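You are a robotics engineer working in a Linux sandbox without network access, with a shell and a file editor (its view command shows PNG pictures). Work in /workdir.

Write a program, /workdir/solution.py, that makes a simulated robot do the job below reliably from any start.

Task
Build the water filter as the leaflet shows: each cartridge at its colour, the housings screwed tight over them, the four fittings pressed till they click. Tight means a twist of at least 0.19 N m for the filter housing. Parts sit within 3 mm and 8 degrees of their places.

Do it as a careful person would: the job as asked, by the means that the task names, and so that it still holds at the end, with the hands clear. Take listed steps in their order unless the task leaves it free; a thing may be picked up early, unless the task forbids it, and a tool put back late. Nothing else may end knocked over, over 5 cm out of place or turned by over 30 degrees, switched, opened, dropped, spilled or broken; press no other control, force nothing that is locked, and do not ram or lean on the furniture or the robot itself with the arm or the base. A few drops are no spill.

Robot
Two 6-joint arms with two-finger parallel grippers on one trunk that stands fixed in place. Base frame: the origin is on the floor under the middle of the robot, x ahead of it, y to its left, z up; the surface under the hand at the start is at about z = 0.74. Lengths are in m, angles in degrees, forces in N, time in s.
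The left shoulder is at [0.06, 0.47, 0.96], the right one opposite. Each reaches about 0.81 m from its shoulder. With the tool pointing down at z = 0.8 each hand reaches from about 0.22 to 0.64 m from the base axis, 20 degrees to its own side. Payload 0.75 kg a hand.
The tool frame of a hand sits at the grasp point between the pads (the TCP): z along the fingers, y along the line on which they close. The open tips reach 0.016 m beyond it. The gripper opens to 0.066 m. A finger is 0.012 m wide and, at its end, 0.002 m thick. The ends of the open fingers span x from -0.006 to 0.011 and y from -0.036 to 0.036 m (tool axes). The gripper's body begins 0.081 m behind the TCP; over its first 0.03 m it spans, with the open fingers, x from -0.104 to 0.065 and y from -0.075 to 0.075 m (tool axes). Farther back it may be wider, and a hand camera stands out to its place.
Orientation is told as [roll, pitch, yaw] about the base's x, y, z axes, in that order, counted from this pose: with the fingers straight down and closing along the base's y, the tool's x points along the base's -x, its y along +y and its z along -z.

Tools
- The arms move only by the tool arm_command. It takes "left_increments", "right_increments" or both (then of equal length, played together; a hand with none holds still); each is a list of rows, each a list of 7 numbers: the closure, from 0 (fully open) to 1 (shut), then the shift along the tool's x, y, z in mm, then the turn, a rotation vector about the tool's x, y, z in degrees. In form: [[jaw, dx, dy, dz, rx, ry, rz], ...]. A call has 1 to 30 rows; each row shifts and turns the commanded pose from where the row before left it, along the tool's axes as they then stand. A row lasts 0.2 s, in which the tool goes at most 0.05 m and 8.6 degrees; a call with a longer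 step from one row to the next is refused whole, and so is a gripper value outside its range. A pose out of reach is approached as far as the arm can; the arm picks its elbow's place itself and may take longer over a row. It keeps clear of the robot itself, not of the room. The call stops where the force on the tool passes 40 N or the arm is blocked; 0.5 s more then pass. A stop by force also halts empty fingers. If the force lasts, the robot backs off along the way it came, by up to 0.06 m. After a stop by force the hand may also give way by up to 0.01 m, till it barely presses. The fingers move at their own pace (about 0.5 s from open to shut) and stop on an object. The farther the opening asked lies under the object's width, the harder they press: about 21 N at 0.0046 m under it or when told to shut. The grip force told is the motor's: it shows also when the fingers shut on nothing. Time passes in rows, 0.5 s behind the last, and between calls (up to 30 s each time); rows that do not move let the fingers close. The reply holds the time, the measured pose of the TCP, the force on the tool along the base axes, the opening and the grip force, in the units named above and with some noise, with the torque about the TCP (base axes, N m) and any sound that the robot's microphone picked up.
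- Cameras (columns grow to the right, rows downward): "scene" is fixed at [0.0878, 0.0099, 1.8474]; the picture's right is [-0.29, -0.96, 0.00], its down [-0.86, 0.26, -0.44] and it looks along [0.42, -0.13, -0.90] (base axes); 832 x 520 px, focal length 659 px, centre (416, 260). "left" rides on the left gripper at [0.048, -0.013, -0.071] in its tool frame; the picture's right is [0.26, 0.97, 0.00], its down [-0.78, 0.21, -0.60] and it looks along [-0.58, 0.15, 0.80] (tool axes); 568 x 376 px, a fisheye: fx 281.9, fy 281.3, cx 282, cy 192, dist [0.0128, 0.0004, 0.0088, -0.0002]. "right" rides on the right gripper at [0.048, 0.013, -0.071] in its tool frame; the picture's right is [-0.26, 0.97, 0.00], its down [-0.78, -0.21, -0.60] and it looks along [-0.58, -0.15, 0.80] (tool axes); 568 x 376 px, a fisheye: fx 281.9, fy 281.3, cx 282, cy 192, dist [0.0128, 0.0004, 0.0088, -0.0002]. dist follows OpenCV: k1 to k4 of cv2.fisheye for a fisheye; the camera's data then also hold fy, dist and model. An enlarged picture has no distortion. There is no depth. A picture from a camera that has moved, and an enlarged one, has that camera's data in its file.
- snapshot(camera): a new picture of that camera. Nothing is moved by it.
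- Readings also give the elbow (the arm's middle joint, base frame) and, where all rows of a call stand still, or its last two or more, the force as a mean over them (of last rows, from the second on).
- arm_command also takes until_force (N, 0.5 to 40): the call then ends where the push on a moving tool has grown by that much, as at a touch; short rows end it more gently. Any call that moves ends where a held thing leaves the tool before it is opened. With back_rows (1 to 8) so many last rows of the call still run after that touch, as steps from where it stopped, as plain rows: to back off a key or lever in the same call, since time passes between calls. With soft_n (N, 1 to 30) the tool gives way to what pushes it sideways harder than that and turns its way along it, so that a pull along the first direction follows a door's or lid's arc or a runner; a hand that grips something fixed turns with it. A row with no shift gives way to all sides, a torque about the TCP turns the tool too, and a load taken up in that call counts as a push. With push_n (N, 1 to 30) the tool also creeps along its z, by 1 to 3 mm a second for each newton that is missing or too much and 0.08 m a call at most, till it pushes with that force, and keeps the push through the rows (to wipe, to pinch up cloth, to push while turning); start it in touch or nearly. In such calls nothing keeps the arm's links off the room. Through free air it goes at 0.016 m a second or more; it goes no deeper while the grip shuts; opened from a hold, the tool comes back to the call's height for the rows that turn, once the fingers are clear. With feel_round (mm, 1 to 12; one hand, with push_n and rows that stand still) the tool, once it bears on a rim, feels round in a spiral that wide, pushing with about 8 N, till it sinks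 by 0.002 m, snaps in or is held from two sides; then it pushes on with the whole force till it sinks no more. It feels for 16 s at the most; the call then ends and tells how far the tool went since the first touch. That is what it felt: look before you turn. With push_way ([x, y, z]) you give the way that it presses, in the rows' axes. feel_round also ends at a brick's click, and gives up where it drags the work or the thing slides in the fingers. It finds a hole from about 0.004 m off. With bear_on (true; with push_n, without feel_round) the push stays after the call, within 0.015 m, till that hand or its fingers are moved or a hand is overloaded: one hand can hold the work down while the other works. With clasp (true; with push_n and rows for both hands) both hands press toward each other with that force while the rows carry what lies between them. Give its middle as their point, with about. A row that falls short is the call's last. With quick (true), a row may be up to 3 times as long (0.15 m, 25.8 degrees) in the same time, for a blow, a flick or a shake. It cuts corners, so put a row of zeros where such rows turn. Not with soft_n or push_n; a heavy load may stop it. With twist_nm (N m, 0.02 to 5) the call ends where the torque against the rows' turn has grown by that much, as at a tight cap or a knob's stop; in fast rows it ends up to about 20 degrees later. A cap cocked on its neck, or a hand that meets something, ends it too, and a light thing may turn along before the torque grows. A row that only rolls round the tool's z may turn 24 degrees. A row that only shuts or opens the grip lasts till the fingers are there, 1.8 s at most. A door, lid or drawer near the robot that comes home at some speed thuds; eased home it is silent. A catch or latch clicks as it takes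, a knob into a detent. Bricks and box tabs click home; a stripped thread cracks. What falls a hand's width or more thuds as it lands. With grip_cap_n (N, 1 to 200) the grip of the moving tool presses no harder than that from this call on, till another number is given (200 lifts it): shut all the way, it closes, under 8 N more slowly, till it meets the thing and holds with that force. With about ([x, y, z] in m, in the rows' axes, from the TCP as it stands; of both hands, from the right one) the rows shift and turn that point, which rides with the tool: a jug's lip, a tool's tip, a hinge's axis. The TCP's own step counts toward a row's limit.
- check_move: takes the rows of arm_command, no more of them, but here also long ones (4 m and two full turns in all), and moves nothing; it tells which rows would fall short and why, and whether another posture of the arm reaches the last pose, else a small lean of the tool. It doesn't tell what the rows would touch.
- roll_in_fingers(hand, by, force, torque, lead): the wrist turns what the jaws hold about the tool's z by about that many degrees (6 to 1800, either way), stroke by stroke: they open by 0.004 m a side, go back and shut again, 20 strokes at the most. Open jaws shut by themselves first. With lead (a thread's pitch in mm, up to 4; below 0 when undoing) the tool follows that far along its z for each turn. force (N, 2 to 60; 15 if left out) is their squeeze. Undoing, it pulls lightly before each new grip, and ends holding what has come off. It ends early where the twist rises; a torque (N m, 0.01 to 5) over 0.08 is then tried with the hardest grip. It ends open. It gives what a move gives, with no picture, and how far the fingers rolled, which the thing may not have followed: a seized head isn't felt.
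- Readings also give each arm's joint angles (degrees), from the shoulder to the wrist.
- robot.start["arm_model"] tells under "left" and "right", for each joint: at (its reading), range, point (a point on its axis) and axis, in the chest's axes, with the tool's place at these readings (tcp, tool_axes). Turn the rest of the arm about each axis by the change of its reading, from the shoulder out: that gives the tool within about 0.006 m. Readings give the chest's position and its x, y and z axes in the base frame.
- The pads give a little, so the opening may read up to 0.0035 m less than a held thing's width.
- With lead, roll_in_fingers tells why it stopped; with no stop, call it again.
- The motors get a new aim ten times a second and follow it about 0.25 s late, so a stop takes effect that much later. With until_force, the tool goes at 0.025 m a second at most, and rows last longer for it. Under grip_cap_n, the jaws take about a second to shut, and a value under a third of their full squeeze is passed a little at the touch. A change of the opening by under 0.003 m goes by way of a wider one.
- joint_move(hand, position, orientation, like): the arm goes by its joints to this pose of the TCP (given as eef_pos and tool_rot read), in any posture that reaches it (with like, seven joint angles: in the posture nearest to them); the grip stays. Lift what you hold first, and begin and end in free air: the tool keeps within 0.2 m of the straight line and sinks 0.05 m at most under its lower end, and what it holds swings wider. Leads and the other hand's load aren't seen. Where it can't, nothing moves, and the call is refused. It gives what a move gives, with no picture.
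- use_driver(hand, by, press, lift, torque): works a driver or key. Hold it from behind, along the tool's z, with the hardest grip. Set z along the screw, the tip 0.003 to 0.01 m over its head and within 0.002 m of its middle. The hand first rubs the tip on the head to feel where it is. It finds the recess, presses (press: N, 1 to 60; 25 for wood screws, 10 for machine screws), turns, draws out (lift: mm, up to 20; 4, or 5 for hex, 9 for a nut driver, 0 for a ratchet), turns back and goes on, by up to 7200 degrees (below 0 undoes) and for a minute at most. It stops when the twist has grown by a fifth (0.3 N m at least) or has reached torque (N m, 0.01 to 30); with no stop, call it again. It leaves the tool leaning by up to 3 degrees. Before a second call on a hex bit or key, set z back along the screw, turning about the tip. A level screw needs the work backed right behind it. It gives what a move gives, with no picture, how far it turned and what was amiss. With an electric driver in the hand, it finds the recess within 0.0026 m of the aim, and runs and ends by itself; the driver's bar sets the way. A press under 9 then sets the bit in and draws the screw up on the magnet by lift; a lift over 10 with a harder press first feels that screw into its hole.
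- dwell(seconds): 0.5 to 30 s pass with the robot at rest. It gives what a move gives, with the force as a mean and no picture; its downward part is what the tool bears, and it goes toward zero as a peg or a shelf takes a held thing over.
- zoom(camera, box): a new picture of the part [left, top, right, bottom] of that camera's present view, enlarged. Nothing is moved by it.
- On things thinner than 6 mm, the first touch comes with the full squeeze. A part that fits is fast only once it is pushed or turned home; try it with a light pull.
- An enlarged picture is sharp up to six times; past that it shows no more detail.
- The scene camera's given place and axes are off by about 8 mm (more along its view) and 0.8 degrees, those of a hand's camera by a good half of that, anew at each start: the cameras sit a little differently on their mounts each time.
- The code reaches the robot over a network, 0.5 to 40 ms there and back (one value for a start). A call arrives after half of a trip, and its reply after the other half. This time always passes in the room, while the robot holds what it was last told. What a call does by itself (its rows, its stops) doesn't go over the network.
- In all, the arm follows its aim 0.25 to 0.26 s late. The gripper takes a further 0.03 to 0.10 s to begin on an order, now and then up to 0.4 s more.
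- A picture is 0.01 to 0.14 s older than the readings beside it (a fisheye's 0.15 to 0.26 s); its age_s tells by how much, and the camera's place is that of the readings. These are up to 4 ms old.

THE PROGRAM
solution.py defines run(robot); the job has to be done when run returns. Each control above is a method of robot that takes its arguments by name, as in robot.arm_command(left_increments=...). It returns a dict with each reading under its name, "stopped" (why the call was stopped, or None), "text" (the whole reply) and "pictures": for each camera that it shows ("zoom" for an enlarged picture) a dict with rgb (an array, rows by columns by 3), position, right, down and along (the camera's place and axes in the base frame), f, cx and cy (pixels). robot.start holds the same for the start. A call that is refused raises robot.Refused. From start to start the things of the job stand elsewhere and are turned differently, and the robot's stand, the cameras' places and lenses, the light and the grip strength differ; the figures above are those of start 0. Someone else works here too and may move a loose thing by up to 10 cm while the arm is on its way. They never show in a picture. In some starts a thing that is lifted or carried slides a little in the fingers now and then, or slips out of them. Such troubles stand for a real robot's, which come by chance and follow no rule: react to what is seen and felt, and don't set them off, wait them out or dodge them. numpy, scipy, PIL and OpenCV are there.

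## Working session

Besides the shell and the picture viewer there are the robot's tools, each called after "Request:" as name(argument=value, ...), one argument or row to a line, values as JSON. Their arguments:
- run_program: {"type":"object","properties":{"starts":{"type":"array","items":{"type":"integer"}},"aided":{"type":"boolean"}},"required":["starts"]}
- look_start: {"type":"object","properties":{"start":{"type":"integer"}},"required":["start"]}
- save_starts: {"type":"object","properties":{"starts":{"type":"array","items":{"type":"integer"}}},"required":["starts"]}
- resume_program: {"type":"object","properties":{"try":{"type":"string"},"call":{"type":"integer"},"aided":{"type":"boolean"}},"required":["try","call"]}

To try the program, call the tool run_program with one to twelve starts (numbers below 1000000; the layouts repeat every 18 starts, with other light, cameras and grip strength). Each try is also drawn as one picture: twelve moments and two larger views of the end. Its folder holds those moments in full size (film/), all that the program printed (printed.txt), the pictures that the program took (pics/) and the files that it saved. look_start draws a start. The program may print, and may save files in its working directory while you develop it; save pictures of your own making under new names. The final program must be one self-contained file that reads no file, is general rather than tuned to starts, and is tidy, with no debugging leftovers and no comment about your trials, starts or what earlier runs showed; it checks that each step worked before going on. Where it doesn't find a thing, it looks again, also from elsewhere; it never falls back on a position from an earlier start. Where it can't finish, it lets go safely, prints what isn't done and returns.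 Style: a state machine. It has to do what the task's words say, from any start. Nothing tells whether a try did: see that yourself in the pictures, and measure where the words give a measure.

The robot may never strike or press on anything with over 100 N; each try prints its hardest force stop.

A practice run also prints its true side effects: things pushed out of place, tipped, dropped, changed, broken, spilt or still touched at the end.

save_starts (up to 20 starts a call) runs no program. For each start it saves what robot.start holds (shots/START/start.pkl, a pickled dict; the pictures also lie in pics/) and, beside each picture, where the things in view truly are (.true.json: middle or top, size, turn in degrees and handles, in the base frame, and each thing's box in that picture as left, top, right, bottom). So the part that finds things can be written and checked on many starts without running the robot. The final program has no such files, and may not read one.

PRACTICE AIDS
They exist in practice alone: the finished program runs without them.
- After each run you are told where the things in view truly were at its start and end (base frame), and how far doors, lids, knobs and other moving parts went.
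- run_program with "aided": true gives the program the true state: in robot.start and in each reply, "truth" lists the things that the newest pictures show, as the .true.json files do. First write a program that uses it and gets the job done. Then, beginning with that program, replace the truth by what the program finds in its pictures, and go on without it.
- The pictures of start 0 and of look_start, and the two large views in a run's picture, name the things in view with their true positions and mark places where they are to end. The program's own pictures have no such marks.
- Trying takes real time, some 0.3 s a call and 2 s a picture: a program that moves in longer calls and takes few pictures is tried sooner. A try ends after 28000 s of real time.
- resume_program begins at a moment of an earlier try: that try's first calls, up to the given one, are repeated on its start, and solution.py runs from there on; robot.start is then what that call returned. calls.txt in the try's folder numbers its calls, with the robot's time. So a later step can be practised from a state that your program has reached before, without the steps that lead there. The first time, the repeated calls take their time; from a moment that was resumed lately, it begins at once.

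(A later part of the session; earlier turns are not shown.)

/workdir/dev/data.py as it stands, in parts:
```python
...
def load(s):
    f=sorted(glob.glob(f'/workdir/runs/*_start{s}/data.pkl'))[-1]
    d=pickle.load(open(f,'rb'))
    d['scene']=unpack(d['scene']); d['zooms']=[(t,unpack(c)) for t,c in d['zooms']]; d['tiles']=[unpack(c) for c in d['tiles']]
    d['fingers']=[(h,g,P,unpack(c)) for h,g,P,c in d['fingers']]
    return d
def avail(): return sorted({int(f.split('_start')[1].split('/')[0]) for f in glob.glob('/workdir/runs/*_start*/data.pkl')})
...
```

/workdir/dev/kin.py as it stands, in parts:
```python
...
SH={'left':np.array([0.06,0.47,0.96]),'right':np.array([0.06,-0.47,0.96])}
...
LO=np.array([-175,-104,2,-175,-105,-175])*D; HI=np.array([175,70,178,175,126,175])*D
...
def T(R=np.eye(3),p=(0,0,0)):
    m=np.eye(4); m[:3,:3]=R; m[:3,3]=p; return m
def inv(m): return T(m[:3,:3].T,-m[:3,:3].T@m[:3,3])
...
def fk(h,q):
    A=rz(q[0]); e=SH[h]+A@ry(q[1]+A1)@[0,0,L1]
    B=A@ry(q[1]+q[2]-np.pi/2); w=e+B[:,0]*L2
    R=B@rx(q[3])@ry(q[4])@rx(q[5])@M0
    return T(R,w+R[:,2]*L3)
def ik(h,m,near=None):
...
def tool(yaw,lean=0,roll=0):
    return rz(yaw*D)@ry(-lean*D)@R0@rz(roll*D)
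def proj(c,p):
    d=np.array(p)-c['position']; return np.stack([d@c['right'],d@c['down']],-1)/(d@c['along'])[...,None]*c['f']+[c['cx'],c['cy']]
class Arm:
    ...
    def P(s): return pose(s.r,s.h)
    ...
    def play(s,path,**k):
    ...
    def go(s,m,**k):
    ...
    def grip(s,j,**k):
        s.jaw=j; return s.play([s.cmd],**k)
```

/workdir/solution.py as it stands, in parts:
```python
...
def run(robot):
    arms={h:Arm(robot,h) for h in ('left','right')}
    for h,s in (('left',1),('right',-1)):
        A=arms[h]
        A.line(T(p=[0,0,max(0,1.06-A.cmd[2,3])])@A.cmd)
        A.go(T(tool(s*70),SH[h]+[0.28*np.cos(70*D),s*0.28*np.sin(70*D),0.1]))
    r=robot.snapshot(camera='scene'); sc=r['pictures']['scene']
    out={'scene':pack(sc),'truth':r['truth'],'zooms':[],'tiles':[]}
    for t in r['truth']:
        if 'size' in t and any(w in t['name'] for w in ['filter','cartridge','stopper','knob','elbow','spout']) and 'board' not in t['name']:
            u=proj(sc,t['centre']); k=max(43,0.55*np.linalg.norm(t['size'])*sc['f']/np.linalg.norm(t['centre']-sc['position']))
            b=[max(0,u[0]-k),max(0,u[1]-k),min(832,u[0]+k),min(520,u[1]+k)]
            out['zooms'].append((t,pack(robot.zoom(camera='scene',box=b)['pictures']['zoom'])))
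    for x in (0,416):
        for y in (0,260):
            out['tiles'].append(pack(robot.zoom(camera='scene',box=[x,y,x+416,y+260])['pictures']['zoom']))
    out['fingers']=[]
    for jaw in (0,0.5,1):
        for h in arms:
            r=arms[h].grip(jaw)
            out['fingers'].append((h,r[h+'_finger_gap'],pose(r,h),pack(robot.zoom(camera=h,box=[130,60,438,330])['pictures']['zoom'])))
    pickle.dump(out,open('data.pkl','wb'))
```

View /workdir/pics/a.png

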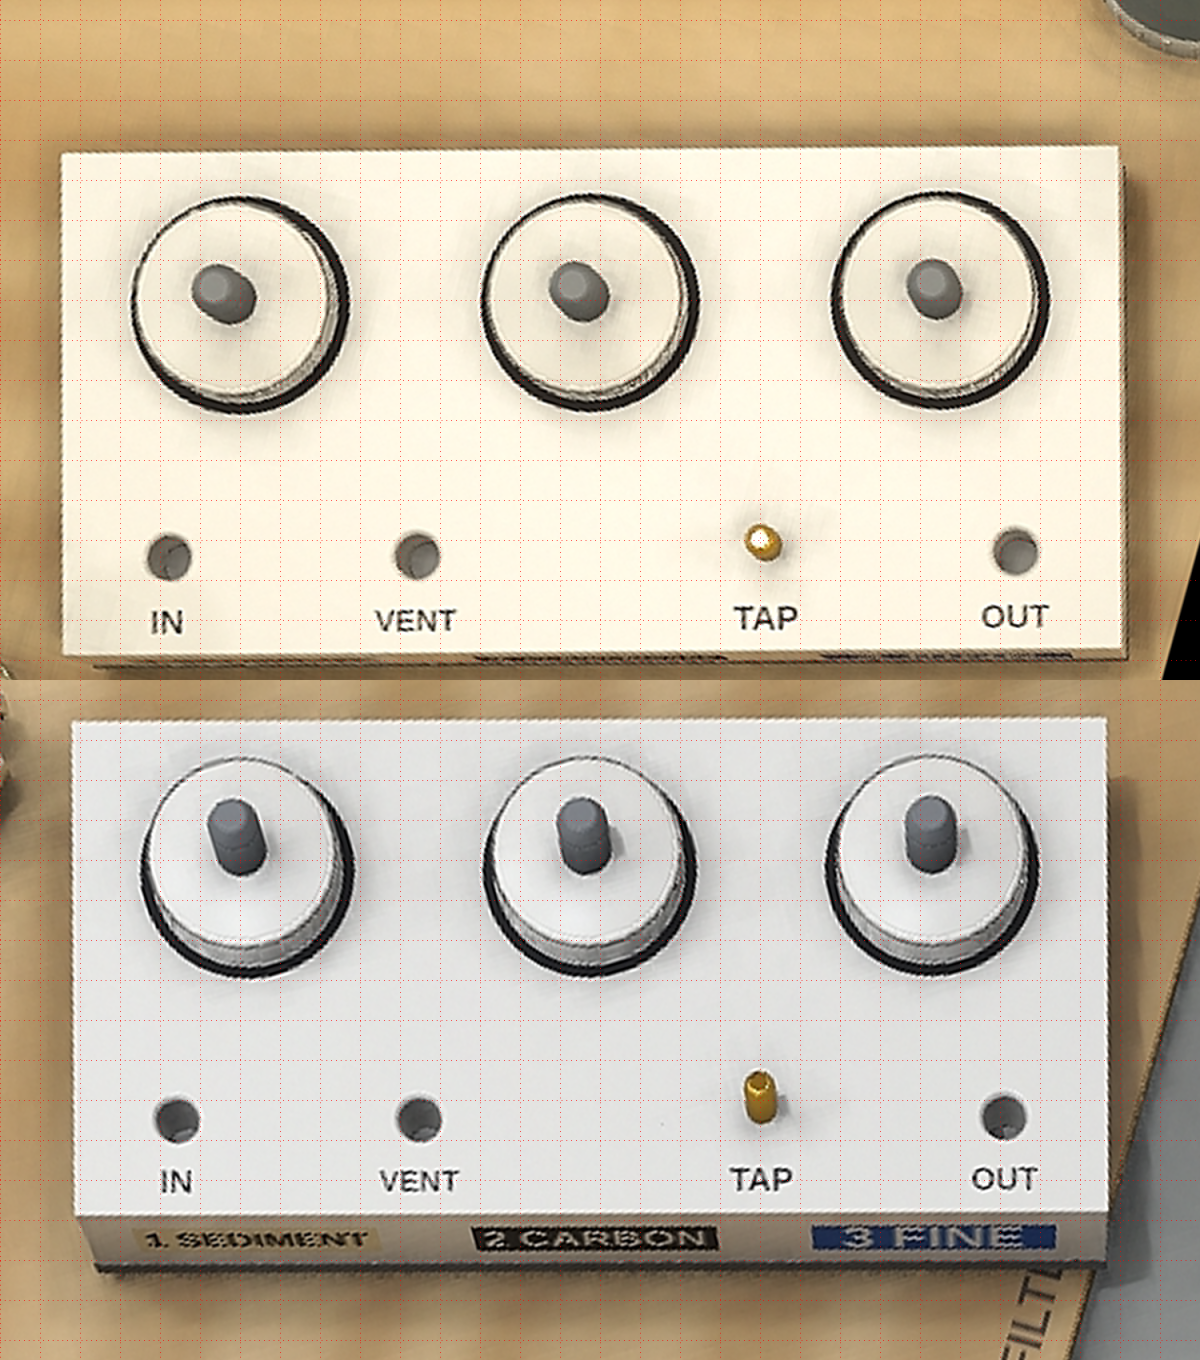

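View /workdir/pics/b.png

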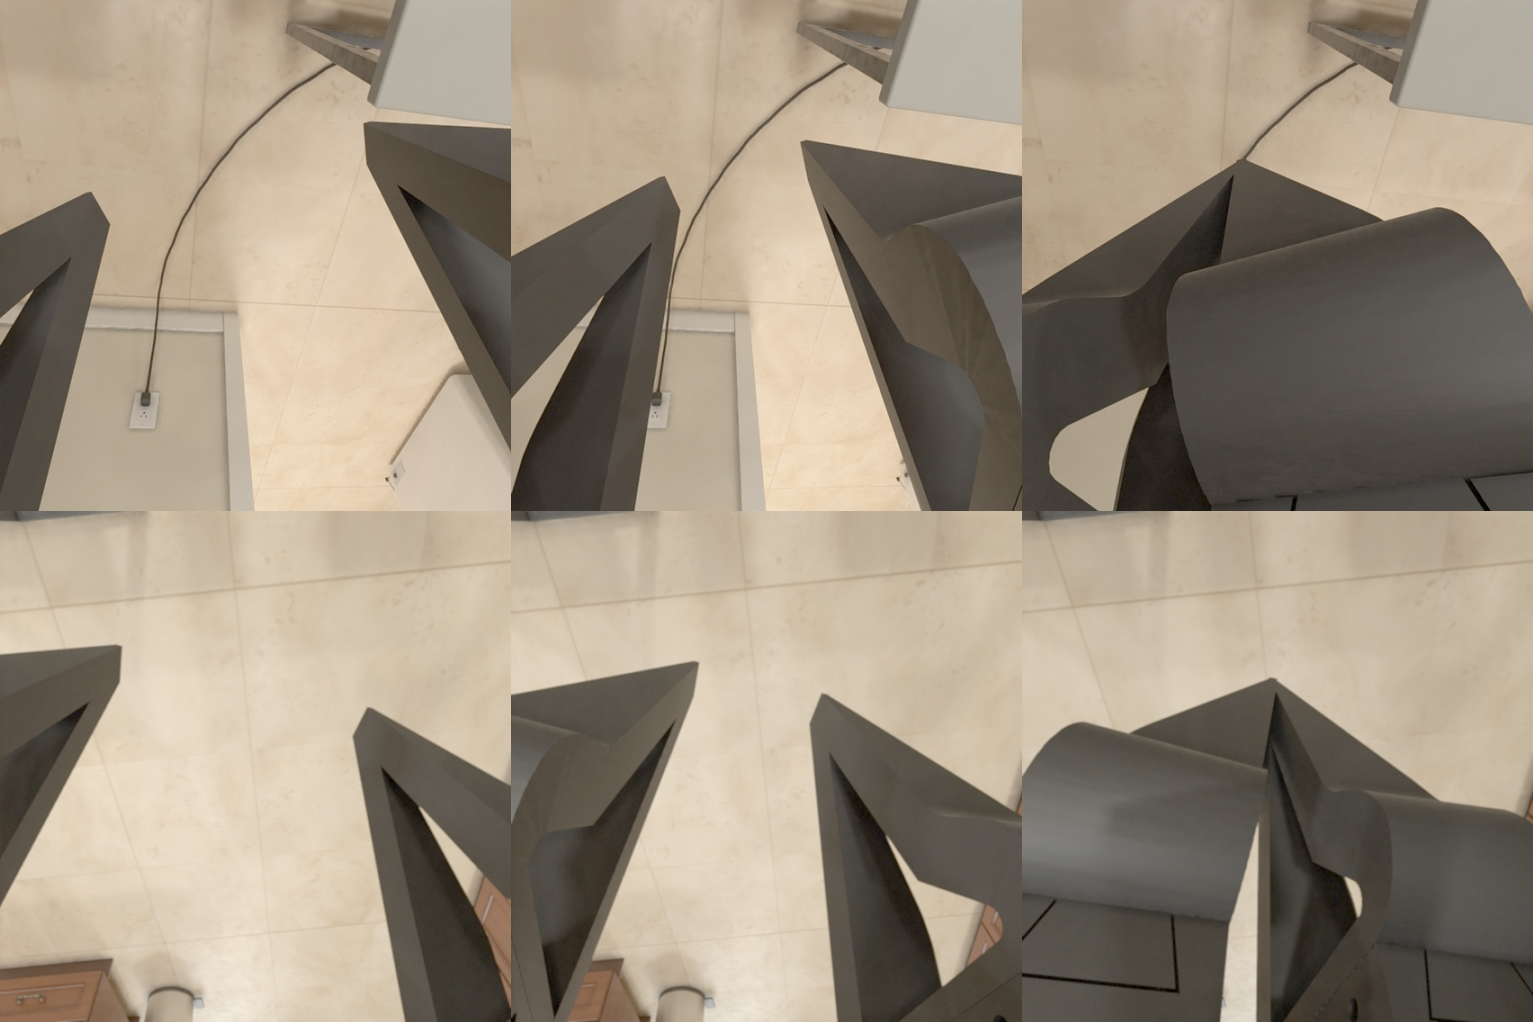

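```bash
cd /workdir; mkdir -p src; cat > src/a_geometry.py <<'E'
"""Builds the water filter with two arms, as a state machine over what the cameras show.

Every part has a shape model.  The scene camera finds the parts, the hand cameras measure each
part against the fingers or against the filter base, and a planner picks grasps that are in reach
and clear of everything else.  Lengths are in metres, angles in radians, poses are 4 x 4 matrices.
"""
import os

os.environ.setdefault("OPENBLAS_NUM_THREADS", "1")

from dataclasses import dataclass

import cv2
import numpy as np
from scipy.spatial import ConvexHull
from scipy.spatial.transform import Rotation

cv2.setNumThreads(1)

DEG = np.pi / 180
MM = 1e-3
UP = np.array([0.0, 0.0, 1.0])


# ---------------------------------------------------------------------------------- geometry

def rot_x(a):
    c, s = np.cos(a), np.sin(a)
    return np.array([[1, 0, 0], [0, c, -s], [0, s, c]])


def rot_y(a):
    c, s = np.cos(a), np.sin(a)
    return np.array([[c, 0, s], [0, 1, 0], [-s, 0, c]])


def rot_z(a):
    c, s = np.cos(a), np.sin(a)
    return np.array([[c, -s, 0], [s, c, 0], [0, 0, 1]])


def rot(vector):
    return Rotation.from_rotvec(vector).as_matrix()


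def rotvec(matrix):
    return Rotation.from_matrix(matrix).as_rotvec()


def frame(rotation=None, origin=(0, 0, 0)):
    pose = np.eye(4)
    if rotation is not None:
        pose[:3, :3] = rotation
    pose[:3, 3] = origin
    return pose


def shift(vector):
    return frame(None, vector)


def inverse(pose):
    return frame(pose[:3, :3].T, -pose[:3, :3].T @ pose[:3, 3])


def apply(pose, points):
    return np.asarray(points) @ pose[:3, :3].T + pose[:3, 3]


def norm(vectors):
    return np.sqrt(np.sum(np.square(vectors), axis=-1))


def unit(vectors):
    return vectors / np.maximum(norm(vectors), 1e-12)[..., None]


def angle_between(a, b):
    return np.arccos(np.clip(unit(a) @ unit(b), -1, 1))


def wrap(angle):
    return (angle + np.pi) % (2 * np.pi) - np.pi


def heading(vector):
    return np.arctan2(vector[1], vector[0])


def turn_onto(a, b):
    """The least rotation that takes direction a to direction b."""
    return rot(unit(np.cross(a, b)) * angle_between(a, b))


def moved(pose, twist, pivot):
    """The pose, turned by twist[3:] about the pivot and shifted by twist[:3]."""
    turn = rot(twist[3:])
    return frame(turn, pivot + twist[:3] - turn @ pivot) @ pose


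def blend(a, b, share):
    turn = rotvec(a[:3, :3].T @ b[:3, :3])
    return frame(a[:3, :3] @ rot(turn * share), a[:3, 3] + (b[:3, 3] - a[:3, 3]) * share)


def gap_between(a, b):
    """Distance and angle from one pose to another."""
    cosine = (np.sum(a[:3, :3] * b[:3, :3]) - 1) / 2
    return norm(a[:3, 3] - b[:3, 3]), np.arccos(np.clip(cosine, -1, 1))
E
cat > src/b_shape.py <<'E'


# ------------------------------------------------------------------------------ shape models

class Shape:
    """A body of cones and convex hulls, with the edges by which a picture shows it.

    Sizes are given in millimetres.  An edge's tone is +1 where the body is brighter than what
    lies beside it, -1 where it is darker and 0 where that is not known.
    """

    def __init__(self):
        self.cones, self.hulls, self.rings, self.lines = [], [], [], []

    def lathe(self, profile, origin=(0, 0, 0), axis=UP, tone=0, creases=(), shown=True):
        """Adds a body of revolution; profile lists (height, radius) from its foot upward."""
        origin, axis = np.array(origin) * MM, unit(np.array(axis, float))
        profile = np.array([(profile[0][0], 0), *profile, (profile[-1][0], 0)]) * MM
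        normals = unit(np.diff(profile, axis=0)[:, ::-1] * [-1, 1])
        for (h0, r0), (h1, r1) in zip(profile, profile[1:]):
            if h1 > h0:
                self.cones.append((origin + axis * h0, axis, h1 - h0, r0, r1, tone if shown else None))
        for i, (height, radius) in enumerate(profile[1:-1]):
            below, above = normals[i], normals[i + 1]
            convex = below[0] * above[1] - below[1] * above[0] < 0
            if shown and (convex or i in creases):
                self.rings.append((origin + axis * height, axis, radius, tone, (below, above), i in creases))
        return self

    def ring(self, centre, radius, tone=0, axis=UP):
        self.rings.append((np.array(centre) * MM, np.array(axis, float), radius * MM, tone, None, True))
        return self

    def line(self, corners, tone=0):
        """Adds a chain of edges, with the body on their left as seen from outside."""
        corners = np.array(corners) * MM
        self.lines += [(a, b, tone) for a, b in zip(corners, corners[1:])]
        return self

    def hull(self, corners):
        planes = ConvexHull(np.array(corners) * MM).equations
        self.hulls.append(np.unique(planes.round(7), axis=0))
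        return self

    def box(self, low, high, tone=None):
        (x0, y0, z0), (x1, y1, z1) = low, high
        self.hull([(x, y, z) for x in (x0, x1) for y in (y0, y1) for z in (z0, z1)])
        if tone is not None:
            self.line([(x0, y0, z1), (x1, y0, z1), (x1, y1, z1), (x0, y1, z1), (x0, y0, z1)], tone)
        return self

    def edges(self, eye, spacing):
        """Points, tangents and tones of the edges that an eye at this place sees."""
        parts = []
        lines = list(self.lines)
        for foot, axis, length, r0, r1, tone in self.cones:
            to_eye = eye - foot
            across = to_eye - axis * (to_eye @ axis)
            cosine = (r0 + (r1 - r0) / length * (to_eye @ axis)) / max(norm(across), 1e-9)
            if tone is not None and abs(cosine) < 1:
                across = unit(across)
                for side in (1, -1):
                    out = across * cosine + np.cross(axis, across) * side * np.sqrt(1 - cosine ** 2)
                    ends = (foot + out * r0, foot + axis * length + out * r1)
                    lines.append((*ends[::side], tone))
        for a, b, tone in lines:
            count = int(norm(b - a) / spacing + 0.5)
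            shares = (np.arange(count)[:, None] + 0.5) / max(count, 1)
            parts.append((a + (b - a) * shares, np.tile(unit(b - a), (count, 1)), np.full(count, tone)))
        for centre, axis, radius, tone, faces, crease in self.rings:
            count = max(8, int(2 * np.pi * radius / spacing))
            angles = np.arange(count)[:, None] * 2 * np.pi / count
            first = unit(np.cross(axis, (0.3, 0.8, 0.5)))
            second = np.cross(axis, first)
            out = np.cos(angles) * first + np.sin(angles) * second
            points, tangents = centre + out * radius, np.cos(angles) * second - np.sin(angles) * first
            tones, keep = np.full(count, tone), np.ones(count, bool)
            if faces is not None:
                below, above = (np.sum((n[0] * axis + n[1] * out) * (eye - points), 1) > 0 for n in faces)
                tangents[below & ~above] *= -1
                tones[below & above] = 0
                keep = (below != above) | (below & above & crease)
            parts.append((points[keep], tangents[keep], tones[keep]))
        points, tangents, tones = (np.concatenate(column) for column in zip(*parts))
        seen = ~self.hides(eye, points + unit(eye - points) * 0.3 * MM, -0.1 * MM)
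        return points[seen], tangents[seen], tones[seen]

    def hides(self, eye, points, grow):
        """Which of the points the body, grown by this much, hides from the eye."""
        rays = points - eye
        hidden = np.zeros(len(points), bool)
        for foot, axis, length, r0, r1, _ in self.cones:
            start, slope = eye - foot, (r1 - r0) / length
            h0, climb = start @ axis, rays @ axis
            climb = np.where(np.abs(climb) < 1e-9, 1e-9, climb)
            pad = max(grow, 0)
            ends = (-pad - h0) / climb, (length + pad - h0) / climb
            near, far = np.maximum(np.minimum(*ends), 0), np.minimum(np.maximum(*ends), 1)
            radius = r0 + grow + slope * h0
            a = np.sum(rays * rays, 1) - climb ** 2 * (1 + slope ** 2)
            b = rays @ start - climb * (h0 + slope * radius)
            c = start @ start - h0 ** 2 - radius ** 2
            vertex = np.clip(-b / np.where(np.abs(a) < 1e-12, 1e-12, a), near, far)
            least = np.minimum.reduce([(a * t + 2 * b) * t + c for t in (near, far, vertex)])
            hidden |= (near < far) & (least < 0)
        for planes in self.hulls:
            rate = rays @ planes[:, :3].T
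            rate = np.where(np.abs(rate) < 1e-12, 1e-12, rate)
            cross = (grow - planes[:, 3] - planes[:, :3] @ eye) / rate
            near = np.where(rate < 0, cross, 0).max(1, initial=0)
            far = np.where(rate > 0, cross, 1).min(1, initial=1)
            hidden |= near < far
        return hidden

    def distance(self, points):
        """About how far each point is from the body; negative inside."""
        least = np.full(points.shape[:-1], np.inf)
        for foot, axis, length, r0, r1, _ in self.cones:
            offset = points - foot
            height = offset @ axis
            radial = np.sqrt(np.maximum(np.sum(offset * offset, -1) - height ** 2, 0))
            side = radial - r0 - (r1 - r0) * np.clip(height / length, 0, 1)
            end = np.maximum(-height, height - length)
            outside = np.hypot(np.maximum(side, 0), np.maximum(end, 0))
            least = np.minimum(least, outside + np.minimum(np.maximum(side, end), 0))
        for planes in self.hulls:
            least = np.minimum(least, (points @ planes[:, :3].T + planes[:, 3]).max(-1))
        return least
E
cat > src/c_vision.py <<'E'


# ------------------------------------------------------------------------------------ vision

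class View:
    """A picture without distortion, and the pose of the camera that took it."""

    def __init__(self, picture, pose=None):
        self.rgb = picture["rgb"]
        self.focal, self.centre = picture["f"], np.array([picture["cx"], picture["cy"]])
        self.size = np.array(self.rgb.shape[1::-1])
        self.tones = cv2.GaussianBlur(np.log(self.rgb.astype(np.float32) + 25), (0, 0), 0.7)
        self.fields = {}
        self.pose = camera_pose(picture) if pose is None else pose

    @property
    def eye(self):
        return self.pose[:3, 3]

    def project(self, points):
        local = (points - self.eye) @ self.pose[:3, :3]
        return local[..., :2] / np.maximum(local[..., 2:], 1e-3) * self.focal + self.centre

    def rays(self, pixels):
        flat = (np.asarray(pixels) - self.centre) / self.focal
        return np.concatenate([flat, np.ones_like(flat[..., :1])], -1) @ self.pose[:3, :3].T

    def on_level(self, pixels, height):
        rays = self.rays(pixels)
        return self.eye + rays * ((height - self.eye[2]) / rays[..., 2])[..., None]

    def contains(self, pixels, border=3):
        return np.all((pixels >= border) & (pixels < self.size - border), -1)

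    def pixel_size(self, point):
        return max((point - self.eye) @ self.pose[:3, 2], 0.03) / self.focal

    def sample(self, image, pixels):
        pixels = pixels.astype(np.float32)
        return cv2.remap(image, pixels[..., 0], pixels[..., 1], cv2.INTER_LINEAR, borderMode=cv2.BORDER_REPLICATE)

    def edge_field(self, blur):
        """Thin edges as doubled-angle vectors, spread so that a line scores 1 on itself."""
        if None not in self.fields:
            gx, gy = (cv2.Sobel(self.tones, cv2.CV_32F, *order, scale=1 / 8) for order in ((1, 0), (0, 1)))
            cos2, sin2 = np.mean(gx * gx - gy * gy, 2), np.mean(2 * gx * gy, 2)
            power = np.hypot(cos2, sin2) + 1e-12
            angle = np.arctan2(sin2, cos2) / 2
            x, y = np.meshgrid(*(np.arange(n, dtype=np.float32) for n in self.size))
            ahead, behind = (cv2.remap(power, x + k * np.cos(angle), y + k * np.sin(angle), cv2.INTER_LINEAR) for k in (1, -1))
            weight = np.clip((np.sqrt(power) - 0.008) / 0.022, 0, 1) * (power >= ahead) * (power >= behind)
            self.fields[None] = np.dstack([cos2, sin2]) * (weight / power)[..., None]
        if blur not in self.fields:
            field = cv2.GaussianBlur(self.fields[None], (0, 0), blur) * np.float32(2.5 * blur)
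            self.fields[blur] = field / np.maximum(norm(field), 1)[..., None]
        return self.fields[blur]


def camera_pose(picture):
    axes = np.column_stack([picture["right"], picture["down"], picture["along"]])
    return frame(Rotation.from_matrix(axes).as_matrix(), picture["position"])


@dataclass
class Match:
    pose: np.ndarray
    support: float      # share of the visible edge points that lie on an edge of the picture
    count: int          # visible edge points
    strain: float       # how far the pose lies from the guess, in standard deviations
    information: np.ndarray


def spread(across, height=None, tilt=0.0, yaw=None):
    """Columns that span the uncertainty of a pose, as twists."""
    return np.diag([across, across, across if height is None else height, tilt, tilt, tilt if yaw is None else yaw])


class Fitter:
    """Fits the pose of a rigid group of shapes to the edges of one picture."""

    def __init__(self, view, members, pivot, hiders=()):
        self.view, self.members, self.pivot, self.hiders = view, members, np.asarray(pivot), hiders

    def outline(self, pose, step=5.0, border=3):
        view = self.view
        spacing = step * view.pixel_size(apply(pose, self.pivot))
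        placed = [(shape, pose @ at) for shape, at in self.members]
        parts = []
        for i, (shape, at) in enumerate(placed):
            points, tangents, tones = shape.edges(apply(inverse(at), view.eye), spacing)
            points, tangents = apply(at, points), tangents @ at[:3, :3].T
            keep = view.contains(view.project(points), border) & ((points - view.eye) @ view.pose[:3, 2] > 0.015)
            for other, where, grow in [(*m, 0.5 * MM) for m in placed[:i] + placed[i + 1:]] + list(self.hiders):
                back = inverse(where)
                keep[keep] = ~other.hides(apply(back, view.eye), apply(back, points[keep]), grow)
            parts.append((points[keep], tangents[keep], tones[keep]))
        return [np.concatenate(column) for column in zip(*parts)]

    def directions(self, points, tangents):
        pixels = self.view.project(points)
        return pixels, unit(self.view.project(points + tangents * 1e-4) - pixels)

    def scores(self, points, tangents, twists, pivot, blur):
        """How well the outline lies on edges of the picture after each of these twists."""
        view = self.view
        turns, to_camera = rot(twists[:, 3:]), view.pose[:3, :3]
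        axes = (turns.transpose(0, 2, 1) @ to_camera).astype(np.float32)
        offset = ((pivot + twists[:, :3] - view.eye) @ to_camera).astype(np.float32)
        local = (points - pivot).astype(np.float32) @ axes + offset[:, None]
        flat = local[..., :2] / np.maximum(local[..., 2:], np.float32(0.01))
        along = tangents.astype(np.float32) @ axes
        dx, dy = (along[..., k] - flat[..., k] * along[..., 2] for k in (0, 1))
        pixels = flat * np.float32(view.focal) + view.centre.astype(np.float32)
        field = cv2.remap(view.edge_field(blur), pixels[..., 0], pixels[..., 1], cv2.INTER_NEAREST)
        return np.mean((field[..., 0] * (dy * dy - dx * dx) - field[..., 1] * 2 * dx * dy) / (dx * dx + dy * dy + 1e-9), 1)

    def search(self, guess, doubt, effort=1.0, keep=3):
        """The likeliest poses within the doubt about the guess, by a shrinking random search."""
        points, tangents, _ = self.outline(guess)
        if len(points) < 12:
            return []
        chosen = np.linspace(0, len(points) - 1, min(len(points), 120)).astype(int)
        points, tangents = points[chosen], tangents[chosen]
        pivot = apply(guess, self.pivot)
        random = np.random.default_rng(1)
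        steps = random.standard_normal((int(3000 * effort), doubt.shape[1])) * 1.2
        steps[0] = 0
        slopes = (self.slopes(points, self.directions(points, tangents)[1], pivot) @ doubt)
        values, vectors = np.linalg.eigh(slopes.T @ slopes / len(points))
        pixels = np.sqrt(np.maximum(values, 1e-9))
        blurs = [blur for blur in (12, 6, 3) if blur < pixels.max() * 0.6] + [1.5]
        for blur in blurs:
            for _ in range(2):
                merit = self.scores(points, tangents, steps @ doubt.T, pivot, blur) - 0.004 * np.sum(steps ** 2, 1)
                order = np.argsort(-merit)
                best = self.distinct(steps[order[:400]], vectors * pixels, blur, 24)
                stride = vectors * np.minimum(blur * 0.7 / pixels, 0.7)
                steps = np.vstack([best, np.repeat(best, 36, 0) + random.standard_normal((36 * len(best), len(pixels))) @ stride.T])
        return [moved(guess, doubt @ step, pivot) for step in self.distinct(best, vectors * pixels, 3.0, keep)]

    @staticmethod
    def distinct(steps, metric, apart, count):
        places, kept = steps @ metric, []
        free = np.ones(len(steps), bool)
        while free.any() and len(kept) < count:
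            kept.append(np.argmax(free))
            free &= norm(places - places[kept[-1]]) > apart
        return steps[kept]

    def slopes(self, points, along, pivot):
        """Pixels by which each edge point moves across its edge, per unit of twist."""
        view = self.view
        local = (points - view.eye) @ view.pose[:3, :3]
        across = np.column_stack([-along[:, 1], along[:, 0]])
        rate = np.column_stack([across, -np.sum(across * local[:, :2], 1) / local[:, 2]]) * (view.focal / local[:, 2:])
        rate = rate @ view.pose[:3, :3].T
        return np.hstack([rate, np.cross(points - pivot, rate)])

    def offsets(self, pixels, along, tones, reach):
        """For each edge point, how far across it the picture's edge lies, and how clear it is."""
        across = np.column_stack([-along[:, 1], along[:, 0]])
        steps = np.arange(-reach - 2, reach + 2.1, 0.5)
        grid = pixels[:, None] + across[:, None] * steps[:, None]
        profile = sum(self.view.sample(self.view.tones, grid + k * along[:, None]) for k in (-1.5, 0, 1.5)) / 3
        rise = (profile[:, 4:] - profile[:, :-4]) / 2
        clear = np.sqrt(np.mean(rise ** 2, 2))
        fits = (rise @ np.float32([0.25, 0.25, 0.5])) * tones[:, None] <= 0
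        left, middle, right = clear[:, :-2], clear[:, 1:-1], clear[:, 2:]
        peak = (middle >= left) & (middle > right) & fits[:, 1:-1] & (middle > 0.01)
        merit = peak * np.minimum(middle, 0.15) ** 0.7 * np.exp(-(steps[3:-3] / (reach + 0.5)) ** 2)
        row, best = np.arange(len(pixels)), merit.argmax(1)
        left, middle, right = left[row, best], middle[row, best], right[row, best]
        offset = steps[3:-3][best] + 0.25 * (left - right) / np.minimum(left - 2 * middle + right, -1e-9)
        found = merit[row, best] > 0
        return np.where(found, offset, 0), found * np.minimum(middle / 0.035, 1)

    def refine(self, start, guess, doubt, reaches=(5, 3, 2)):
        pivot = apply(guess, self.pivot)
        twist = np.concatenate([apply(start, self.pivot) - pivot, rotvec(start[:3, :3] @ guess[:3, :3].T)])
        step = np.linalg.lstsq(doubt, twist, rcond=None)[0]
        pose = moved(guess, doubt @ step, pivot)
        noise = max(0.4, 0.1 * MM / self.view.pixel_size(pivot))
        for reach in reaches:
            points, tangents, tones = self.outline(pose)
            if len(points) < 12:
                return Match(pose, 0.0, len(points), 0.0, np.zeros((6, 6)))
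            pixels, along = self.directions(points, tangents)
            offset, clear = self.offsets(pixels, along, tones, reach * max(1.0, noise / 0.7))
            slopes = self.slopes(points, along, apply(pose, self.pivot))
            rates, change = slopes @ doubt, np.zeros(len(step))
            for width in (2.0, 1.3, 0.9, 0.7):
                miss = (offset - rates @ change) / (width * reach * max(1.0, noise / 0.7))
                weight = clear * np.maximum(1 - miss ** 2, 0) ** 2 / noise ** 2 * min(1, 40 / len(points))
                normal = rates.T @ (rates * weight[:, None]) + np.eye(len(step))
                change = np.linalg.solve(normal, rates.T @ (weight * offset) - step)
            step = step + change
            pose = moved(guess, doubt @ step, pivot)
        support = np.mean(clear * np.exp(-0.5 * ((offset - rates @ change) / (2 * noise)) ** 2))
        return Match(pose, support, len(points), norm(step), slopes.T @ (slopes * weight[:, None]))

    def fit(self, guess, doubt, effort=1.0):
        matches = [self.refine(start, guess, doubt) for start in self.search(guess, doubt, effort)]
        if not matches:
            return Match(guess, 0.0, 0, 0.0, np.zeros((6, 6)))
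        best = max(matches, key=lambda match: match.support - 0.003 * match.strain ** 2)
        return self.refine(best.pose, guess, doubt, (3, 2))
E
cat > build.py <<'E'
import glob,sys
src=''.join(open(f).read() for f in sorted(glob.glob('/workdir/src/*.py')))
open('/workdir/dev/core.py','w').write(src)
if len(sys.argv)>1 and sys.argv[1]=='final': open('/workdir/solution.py','w').write(src)
E
cat > dev/shapefit.py <<'E'
from core import *
import data
def draw(F,pose,step=5.0,crop=True,size=400,gamma=1):
    v=F.view; p,t,tn=F.outline(pose,step); im=(255*(v.rgb/255.)**gamma).astype(np.uint8)
    if len(p)==0: return cv2.resize(im,(size,size))
    px,al=F.directions(p,t); off,cl=F.offsets(px,al,tn,3)
    lo,hi=px.min(0),px.max(0); c=(lo+hi)/2; h=max(hi-lo)*0.6+5
    if not crop: c=v.size/2; h=max(v.size)/2
    k=size/(2*h); im=cv2.warpAffine(im,np.array([[k,0,size/2-k*c[0]],[0,k,size/2-k*c[1]]]),(size,size),flags=cv2.INTER_CUBIC if k>1 else cv2.INTER_AREA)
    for x,o,w in zip(px,off,cl):
        cv2.circle(im,tuple(np.int32(((x-c)*k+size/2)*16)),14,(0,255,0) if w>0.5 and abs(o)<1 else (255,255,0) if w>0.5 else (255,0,255),-1,cv2.LINE_AA,4)
    return im
def shapefit(make,par,free,items,iters=6,reach=(4,3,3,2,2,2)):
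    """items: [view,pose,guess,doubt,hiders]; make(par)->Shape. joint GN over shape params and poses."""
    par=dict(par)
    for it in range(iters):
        S=make(par); H=np.eye(len(free))/3.0**2; g=np.zeros(len(free)); sup=[]
        alt=[make({**par,k:par[k]+0.05}) for k in free]
        for item in items:
            v,pose,guess,doubt,hid=item
            F=Fitter(v,[(S,np.eye(4))],(0,0,0),hid); m=F.refine(pose,guess,doubt,(reach[it],2)); item[1]=pose=m.pose; sup.append(m.support)
            p,t,tn=F.outline(pose,2.5); px,al=F.directions(p,t); off,cl=F.offsets(px,al,tn,reach[it])
            n=np.c_[-al[:,1],al[:,0]]; J=[]
            for A in alt:
                p2,t2,_=Fitter(v,[(A,np.eye(4))],(0,0,0),hid).outline(pose,2.5)
                d=norm(p[:,None]-p2[None])+0.003*(1-t@t2.T); j=d.argmin(1)
                q=p2[j]+t2[j]*np.sum((p-p2[j])*t2[j],1)[:,None]
                col=np.sum((v.project(q)-px)*n,1)/0.05; col[norm(q-p)>0.12e-3]=0; J.append(col)
            J=np.array(J).T; Jp=F.slopes(p,al,pose[:3,3])@doubt
            w=cl*np.maximum(1-(off/(reach[it]+.5))**2,0)**2
            A=Jp.T@(Jp*w[:,None])+np.eye(Jp.shape[1]); B=Jp.T@(J*w[:,None])
            H+=J.T@(J*w[:,None])-B.T@np.linalg.solve(A,B); g+=J.T@(w*off)-B.T@np.linalg.solve(A,Jp.T@(w*off))
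        dx=np.linalg.solve(H,g)
        for k,x in zip(free,dx): par[k]+=float(np.clip(x,-1,1))
    sd=np.sqrt(np.diag(np.linalg.inv(H)))
    print(' '.join(f'{k}={par[k]:.2f}({s:.2f})' for k,s in zip(free,sd)),'| support',np.round(sup,2))
    return par
E
python3 build.py; cat > dev/fit_base.py <<'E'
from shapefit import *
import time
def make(p):
    S=Shape().box((-130,-62,-p['h']),(130,62,0),1)
    S.line([(130,-62,-p['h']),(-130,-62,-p['h']),(-130,62,-p['h']),(130,62,-p['h']),(130,-62,-p['h'])],0)
    for x in (-p['bx'],0,p['bx']):
        S.lathe([(0,p['or']),(p['oh'],p['or'])],(x,p['by'],0),tone=-1)
        S.lathe([(0,p['br']),(p['bh'],p['br'])],(x,p['by'],0))
        S.lathe([(p['bh'],p['sr']),(p['s1'],p['sr']),(p['s2'],p['sr2'])],(x,p['by'],0),tone=-1)
    for x in (p['x0'],p['x1'],p['x3']): S.ring((x,p['hy'],0),p['hr'],-1)
    S.lathe([(0,p['tr']),(p['t1'],p['tr']),(p['t2'],p['tr2'])],(p['x2'],p['hy'],0),tone=-1)
    return S
par=dict(h=26,bx=86,by=25,oh=1.5,br=24,bh=12,sr=6.5,s1=25,s2=29,sr2=4,x0=-104,x1=-43,x2=43,x3=104,hy=-38,hr=5.5,tr=4,t1=12,t2=14,tr2=2.5); par['or']=27
items=[]
for s in data.avail():
    d=data.load(s)
    for t,c in d['zooms']:
        if t['name']=='filter base':
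            v=View(c); g=frame(rot_z(t['yaw']*DEG),[*t['centre'][:2],0.779]); db=spread(0.012,0.012,0.015,0.02)
            t0=time.time(); m=Fitter(v,[(make(par),np.eye(4))],(0,0,0)).fit(g,db); print(s,round(time.time()-t0,2),m.support,m.count,np.round((m.pose-g)[:3,3]*1000,1))
            items.append([v,m.pose,g,db,()])
par=shapefit(make,par,list(par),items)
par=shapefit(make,par,list(par),items)
data.grid([draw(Fitter(i[0],[(make(par),np.eye(4))],(0,0,0)),i[1],size=700) for i in items[:4:3]],2)
E
cd dev; python3 fit_base.py
```

```text
0 0.27 0.7610189682842792 727 [-11.6 -18.8  -3.9]
1 0.25 0.6760752773031614 610 [ 1.3 -2.3 -9.5]
3 0.23 0.7472224882547882 733 [-3.9 -0.3  2.6]
4 0.25 0.7732647597874626 650 [  7.5 -15.   -8. ]
7 0.23 0.7494621436328954 739 [ 3.1 -4.9 13.6]
11 0.26 0.7307511232065482 709 [  3.7  -9.9 -16.6]
14 0.26 0.7075448179248282 752 [-17.6  -0.5  13.2]
16 0.23 0.7383388456771525 749 [-11.1  -3.7  -3. ]
17 0.22 0.7261097516156071 702 [-1.1 13.2  5.2]
h=26.47(0.10) bx=86.01(0.02) by=24.06(0.02) oh=1.73(0.12) br=23.57(0.02) bh=9.73(0.09) sr=6.28(0.02) s1=21.30(0.16) s2=26.24(0.54) sr2=3.52(0.41) x0=-104.05(0.07) x1=-43.12(0.07) x2=43.04(0.09) x3=103.75(0.07) hy=-37.99(0.04) hr=5.49(0.02) tr=4.42(0.07) t1=10.52(0.56) t2=14.00(3.00) tr2=2.50(3.00) or=26.70(0.02) | support [0.93 0.95 0.91 0.95 0.9  0.93 0.85 0.93 0.9 ]
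h=26.48(0.10) bx=86.01(0.02) by=24.05(0.02) oh=1.78(0.12) br=23.56(0.02) bh=9.68(0.09) sr=6.28(0.02) s1=21.33(0.16) s2=26.10(1.12) sr2=3.47(0.83) x0=-104.05(0.07) x1=-43.12(0.07) x2=43.19(0.09) x3=103.75(0.07) hy=-37.94(0.04) hr=5.49(0.02) tr=5.15(0.06) t1=9.25(0.49) t2=13.00(3.00) tr2=2.50(3.00) or=26.69(0.02) | support [0.94 0.95 0.91 0.95 0.9  0.94 0.86 0.93 0.9 ]
```

View /workdir/pics/a.png

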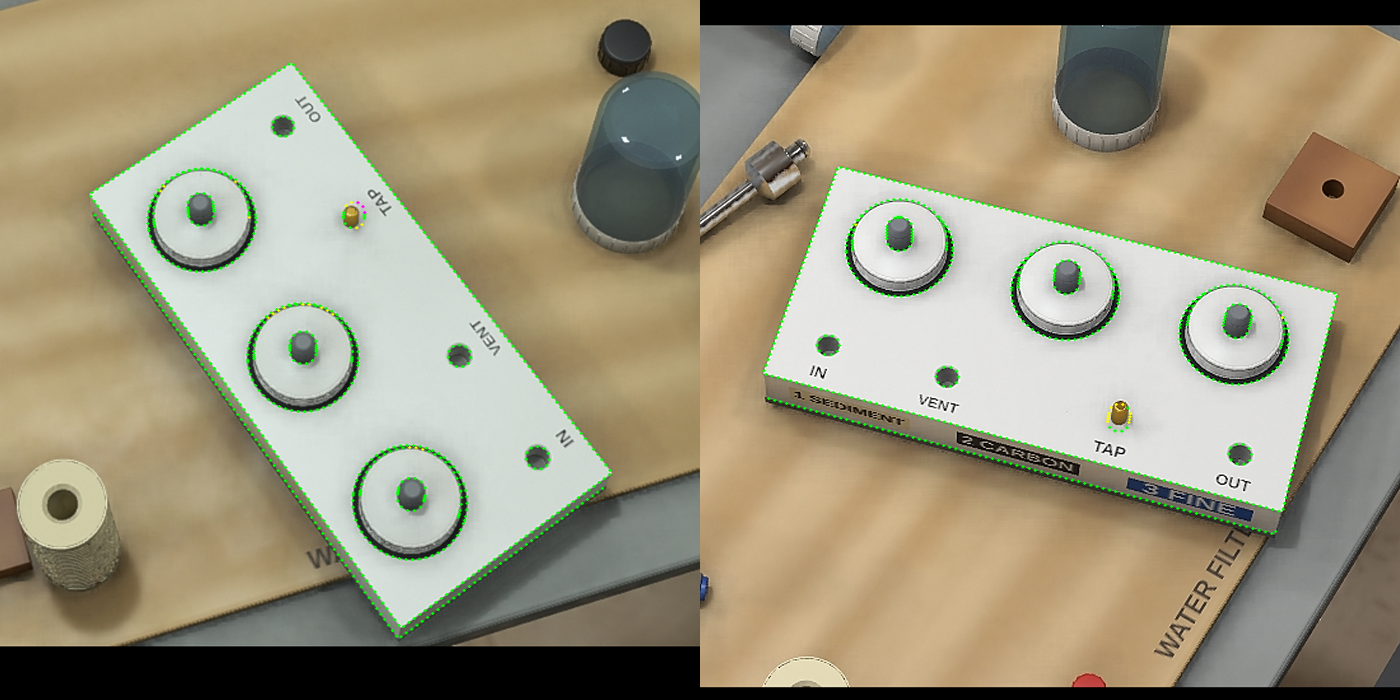

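```bash
cd /workdir
python3 - <<'E'
s=open('src/c_vision.py').read()
s=s.replace('''        self.tones = cv2.GaussianBlur(np.log(self.rgb.astype(np.float32) + 25), (0, 0), 0.7)
''','''        self.smooth = cv2.GaussianBlur(self.rgb.astype(np.float32), (0, 0), 0.7) + 25
''')
s=s.replace('''cv2.Sobel(self.tones, cv2.CV_32F, *order, scale=1 / 8) for''','''cv2.Sobel(self.smooth, cv2.CV_32F, *order, scale=1 / 8) for''')
s=s.replace('''            cos2, sin2 = np.mean(gx * gx - gy * gy, 2), np.mean(2 * gx * gy, 2)
''','''            cos2, sin2 = np.mean(gx * gx - gy * gy, 2), np.mean(2 * gx * gy, 2)
            contrast = np.sqrt(np.mean((gx * gx + gy * gy) / self.smooth ** 2, 2))
''')
s=s.replace("np.clip((np.sqrt(power) - 0.008)","np.clip((contrast - 0.008)")
a=s.index("        profile = sum(self.view.sample"); b=s.index("    def refine")
s=s[:a]+'''        profile = sum(self.view.sample(self.view.smooth, grid + k * along[:, None]) for k in (-1.5, 0, 1.5)) / 3
        rise = (profile[:, 4:] - profile[:, :-4]) / 2
        steep = norm(rise)
        clear = norm(rise / profile[:, 2:-2])[:, 1:-1] / np.sqrt(3)
        fits = (rise[:, 1:-1] @ np.float32([0.25, 0.25, 0.5])) * tones[:, None] <= 0
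        left, middle, right = steep[:, :-2], steep[:, 1:-1], steep[:, 2:]
        peak = (middle >= left) & (middle > right) & fits & (clear > 0.01)
        merit = peak * np.minimum(clear, 0.15) ** 0.7 * np.exp(-(steps[3:-3] / (reach + 0.5)) ** 2)
        best = np.arange(len(pixels)), merit.argmax(1)
        left, middle, right, found = left[best], middle[best], right[best], merit[best] > 0
        offset = steps[3:-3][best[1]] + 0.25 * (left - right) / np.minimum(left - 2 * middle + right, -1e-9)
        return np.where(found, offset, 0), found * np.minimum(clear[best] / 0.035, 1)

'''+s[b:]
open('src/c_vision.py','w').write(s)
E
python3 build.py
cat > solution.py <<'E'
import sys; sys.path.insert(0,'/workdir/dev')
from kin import *
import pickle,time,cv2
def pack(c):
    c=dict(c); c['rgb']=cv2.imencode('.png',c['rgb'])[1]; return c
def campose(c): return T(np.c_[c['right'],c['down'],c['along']],c['position'])
def fish(c,u,v):
    r=np.hypot(u,v)+1e-9; th=np.arctan(r); return np.array([c['cx']+c['f']*th*u/r,c['cy']+c['f']*th*v/r])
def zoom(robot,h,u,v,w):
    c=robot.start['pictures'][h]; a=fish(c,u-w,v); b=fish(c,u+w,v); y=np.clip((a[1]+b[1])/2,12,364)
    return robot.zoom(camera=h,box=[max(0,a[0]),y-10,min(568,b[0]),y+10])['pictures']['zoom']
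def run(robot):
    arms={h:Arm(robot,h) for h in ('left','right')}
    def park(h):
        s=1 if h=='left' else -1; A=arms[h]
        d=A.cmd[:3,3]-SH[h]; d[2]=0
        A.line(T(p=-0.05*d/np.linalg.norm(d)+[0,0,max(0,1.03-A.cmd[2,3])])@A.cmd)
        A.go(T(tool(s*70),SH[h]+[0.28*np.cos(70*D),s*0.28*np.sin(70*D),0.1]))
    for h in arms: park(h)
    r=robot.snapshot(camera='scene'); sc=r['pictures']['scene']; truth=r['truth']
    out={'scene':pack(sc),'truth':truth,'zooms':[],'tiles':[]}
    parts=[t for t in truth if 'size' in t and any(w in t['name'] for w in ['filter','cartridge','stopper','knob','elbow','spout']) and 'board' not in t['name']]
    for t in parts:
            u=proj(sc,t['centre']); k=max(43,0.55*np.linalg.norm(t['size'])*sc['f']/np.linalg.norm(t['centre']-sc['position']))
            b=[max(0,u[0]-k),max(0,u[1]-k),min(832,u[0]+k),min(520,u[1]+k)]
            out['zooms'].append((t,pack(robot.zoom(camera='scene',box=b)['pictures']['zoom'])))
    for x in (0,416):
        for y in (0,260):
            out['tiles'].append(pack(robot.zoom(camera='scene',box=[x,y,x+416,y+260])['pictures']['zoom']))
    out['fingers']=[]
    for jaw in (1,0.5,0):
        for h in arms:
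            r=arms[h].grip(jaw)
            out['fingers'].append((h,r[h+'_finger_gap'],pose(r,h),pack(robot.zoom(camera=h,box=[130,60,438,330])['pictures']['zoom'])))
    pickle.dump(out,open('data.pkl','wb'))
    base=np.array([t for t in parts if t['name']=='filter base'][0]['centre'])
    rng=np.random.default_rng(int(base[0]*1e4)); log=[]
    for h,n in (('right',16),('left',8)):
        A=arms[h]; X=inv(pose(robot.start,h))@campose(robot.start['pictures'][h])
        cands=[]
        while len(cands)<n:
            p=np.array([rng.uniform(0.25,0.62),rng.uniform(-0.4,0.25),rng.uniform(0.93,1.02)])
            az=np.arctan2(*(p-SH[h])[1::-1])/D; dz=rng.uniform(-100,100)
            m=T(tool(az+dz,rng.uniform(-20,50),rng.uniform(-150,150)),p); q=ik(h,m)
            if q is None or (q<LO+0.2).any() or (q>HI-0.2).any() or q[4]<0.35 or q[2]<0.6 or abs(q[3])>1.8: continue
            l=(inv(m@X)@[*base,1])[:3]
            if l[2]<0.1 or abs(l[0]/l[2])>0.35 or not -0.55<l[1]/l[2]<-0.1 or l[2]>0.42: continue
            if (m@[-0.116,0,-0.1,1])[2]<0.92 or (m@[-0.116,0,-0.1,1])[0]>0.64: continue
            cands.append((q,m))
        cur=A.q
        def shot(tag):
            C=A.P@X; l=(inv(C)@[*base,1])[:3]
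            c=zoom(robot,h,l[0]/l[2],l[1]/l[2],min(0.9,0.17/l[2]+0.08))
            log.append((h,tag,A.cmd.copy(),{k:v for k,v in A.r.items() if k.startswith(h)},pack(c)))
        for i in range(n):
            k=min(range(len(cands)),key=lambda k:np.abs(cands[k][0]-cur).max()); cur,m=cands.pop(k)
            A.go(m); A.play([A.cmd]*2); shot('pose')
            C=A.P@X
            for t in sorted(parts[1:],key=lambda t:rng.random()):
                l=(inv(C)@[*t['centre'],1])[:3]
                if 0.05<l[2]<0.32 and abs(l[0]/l[2])<0.7 and -0.65<l[1]/l[2]<-0.1:
                    log.append((h,t,A.cmd.copy(),{k:v for k,v in A.r.items() if k.startswith(h)},pack(zoom(robot,h,l[0]/l[2],l[1]/l[2],0.12+max(t['size'])*0.55/l[2])))); break
            if i in (3,) :
                for s in (1,-1,1,-1):
                    q=cur+s*np.array([2,2,-2,3,3,3])*D*(1 if s else 0)
                    A.line(fk(h,q)); A.line(m,step=0.008,turn=1.5); A.play([A.cmd]*2); shot('wig%d'%s)
        park(h)
    pickle.dump((log,truth),open('calib.pkl','wb'))
E
```

```text
(no output)
```

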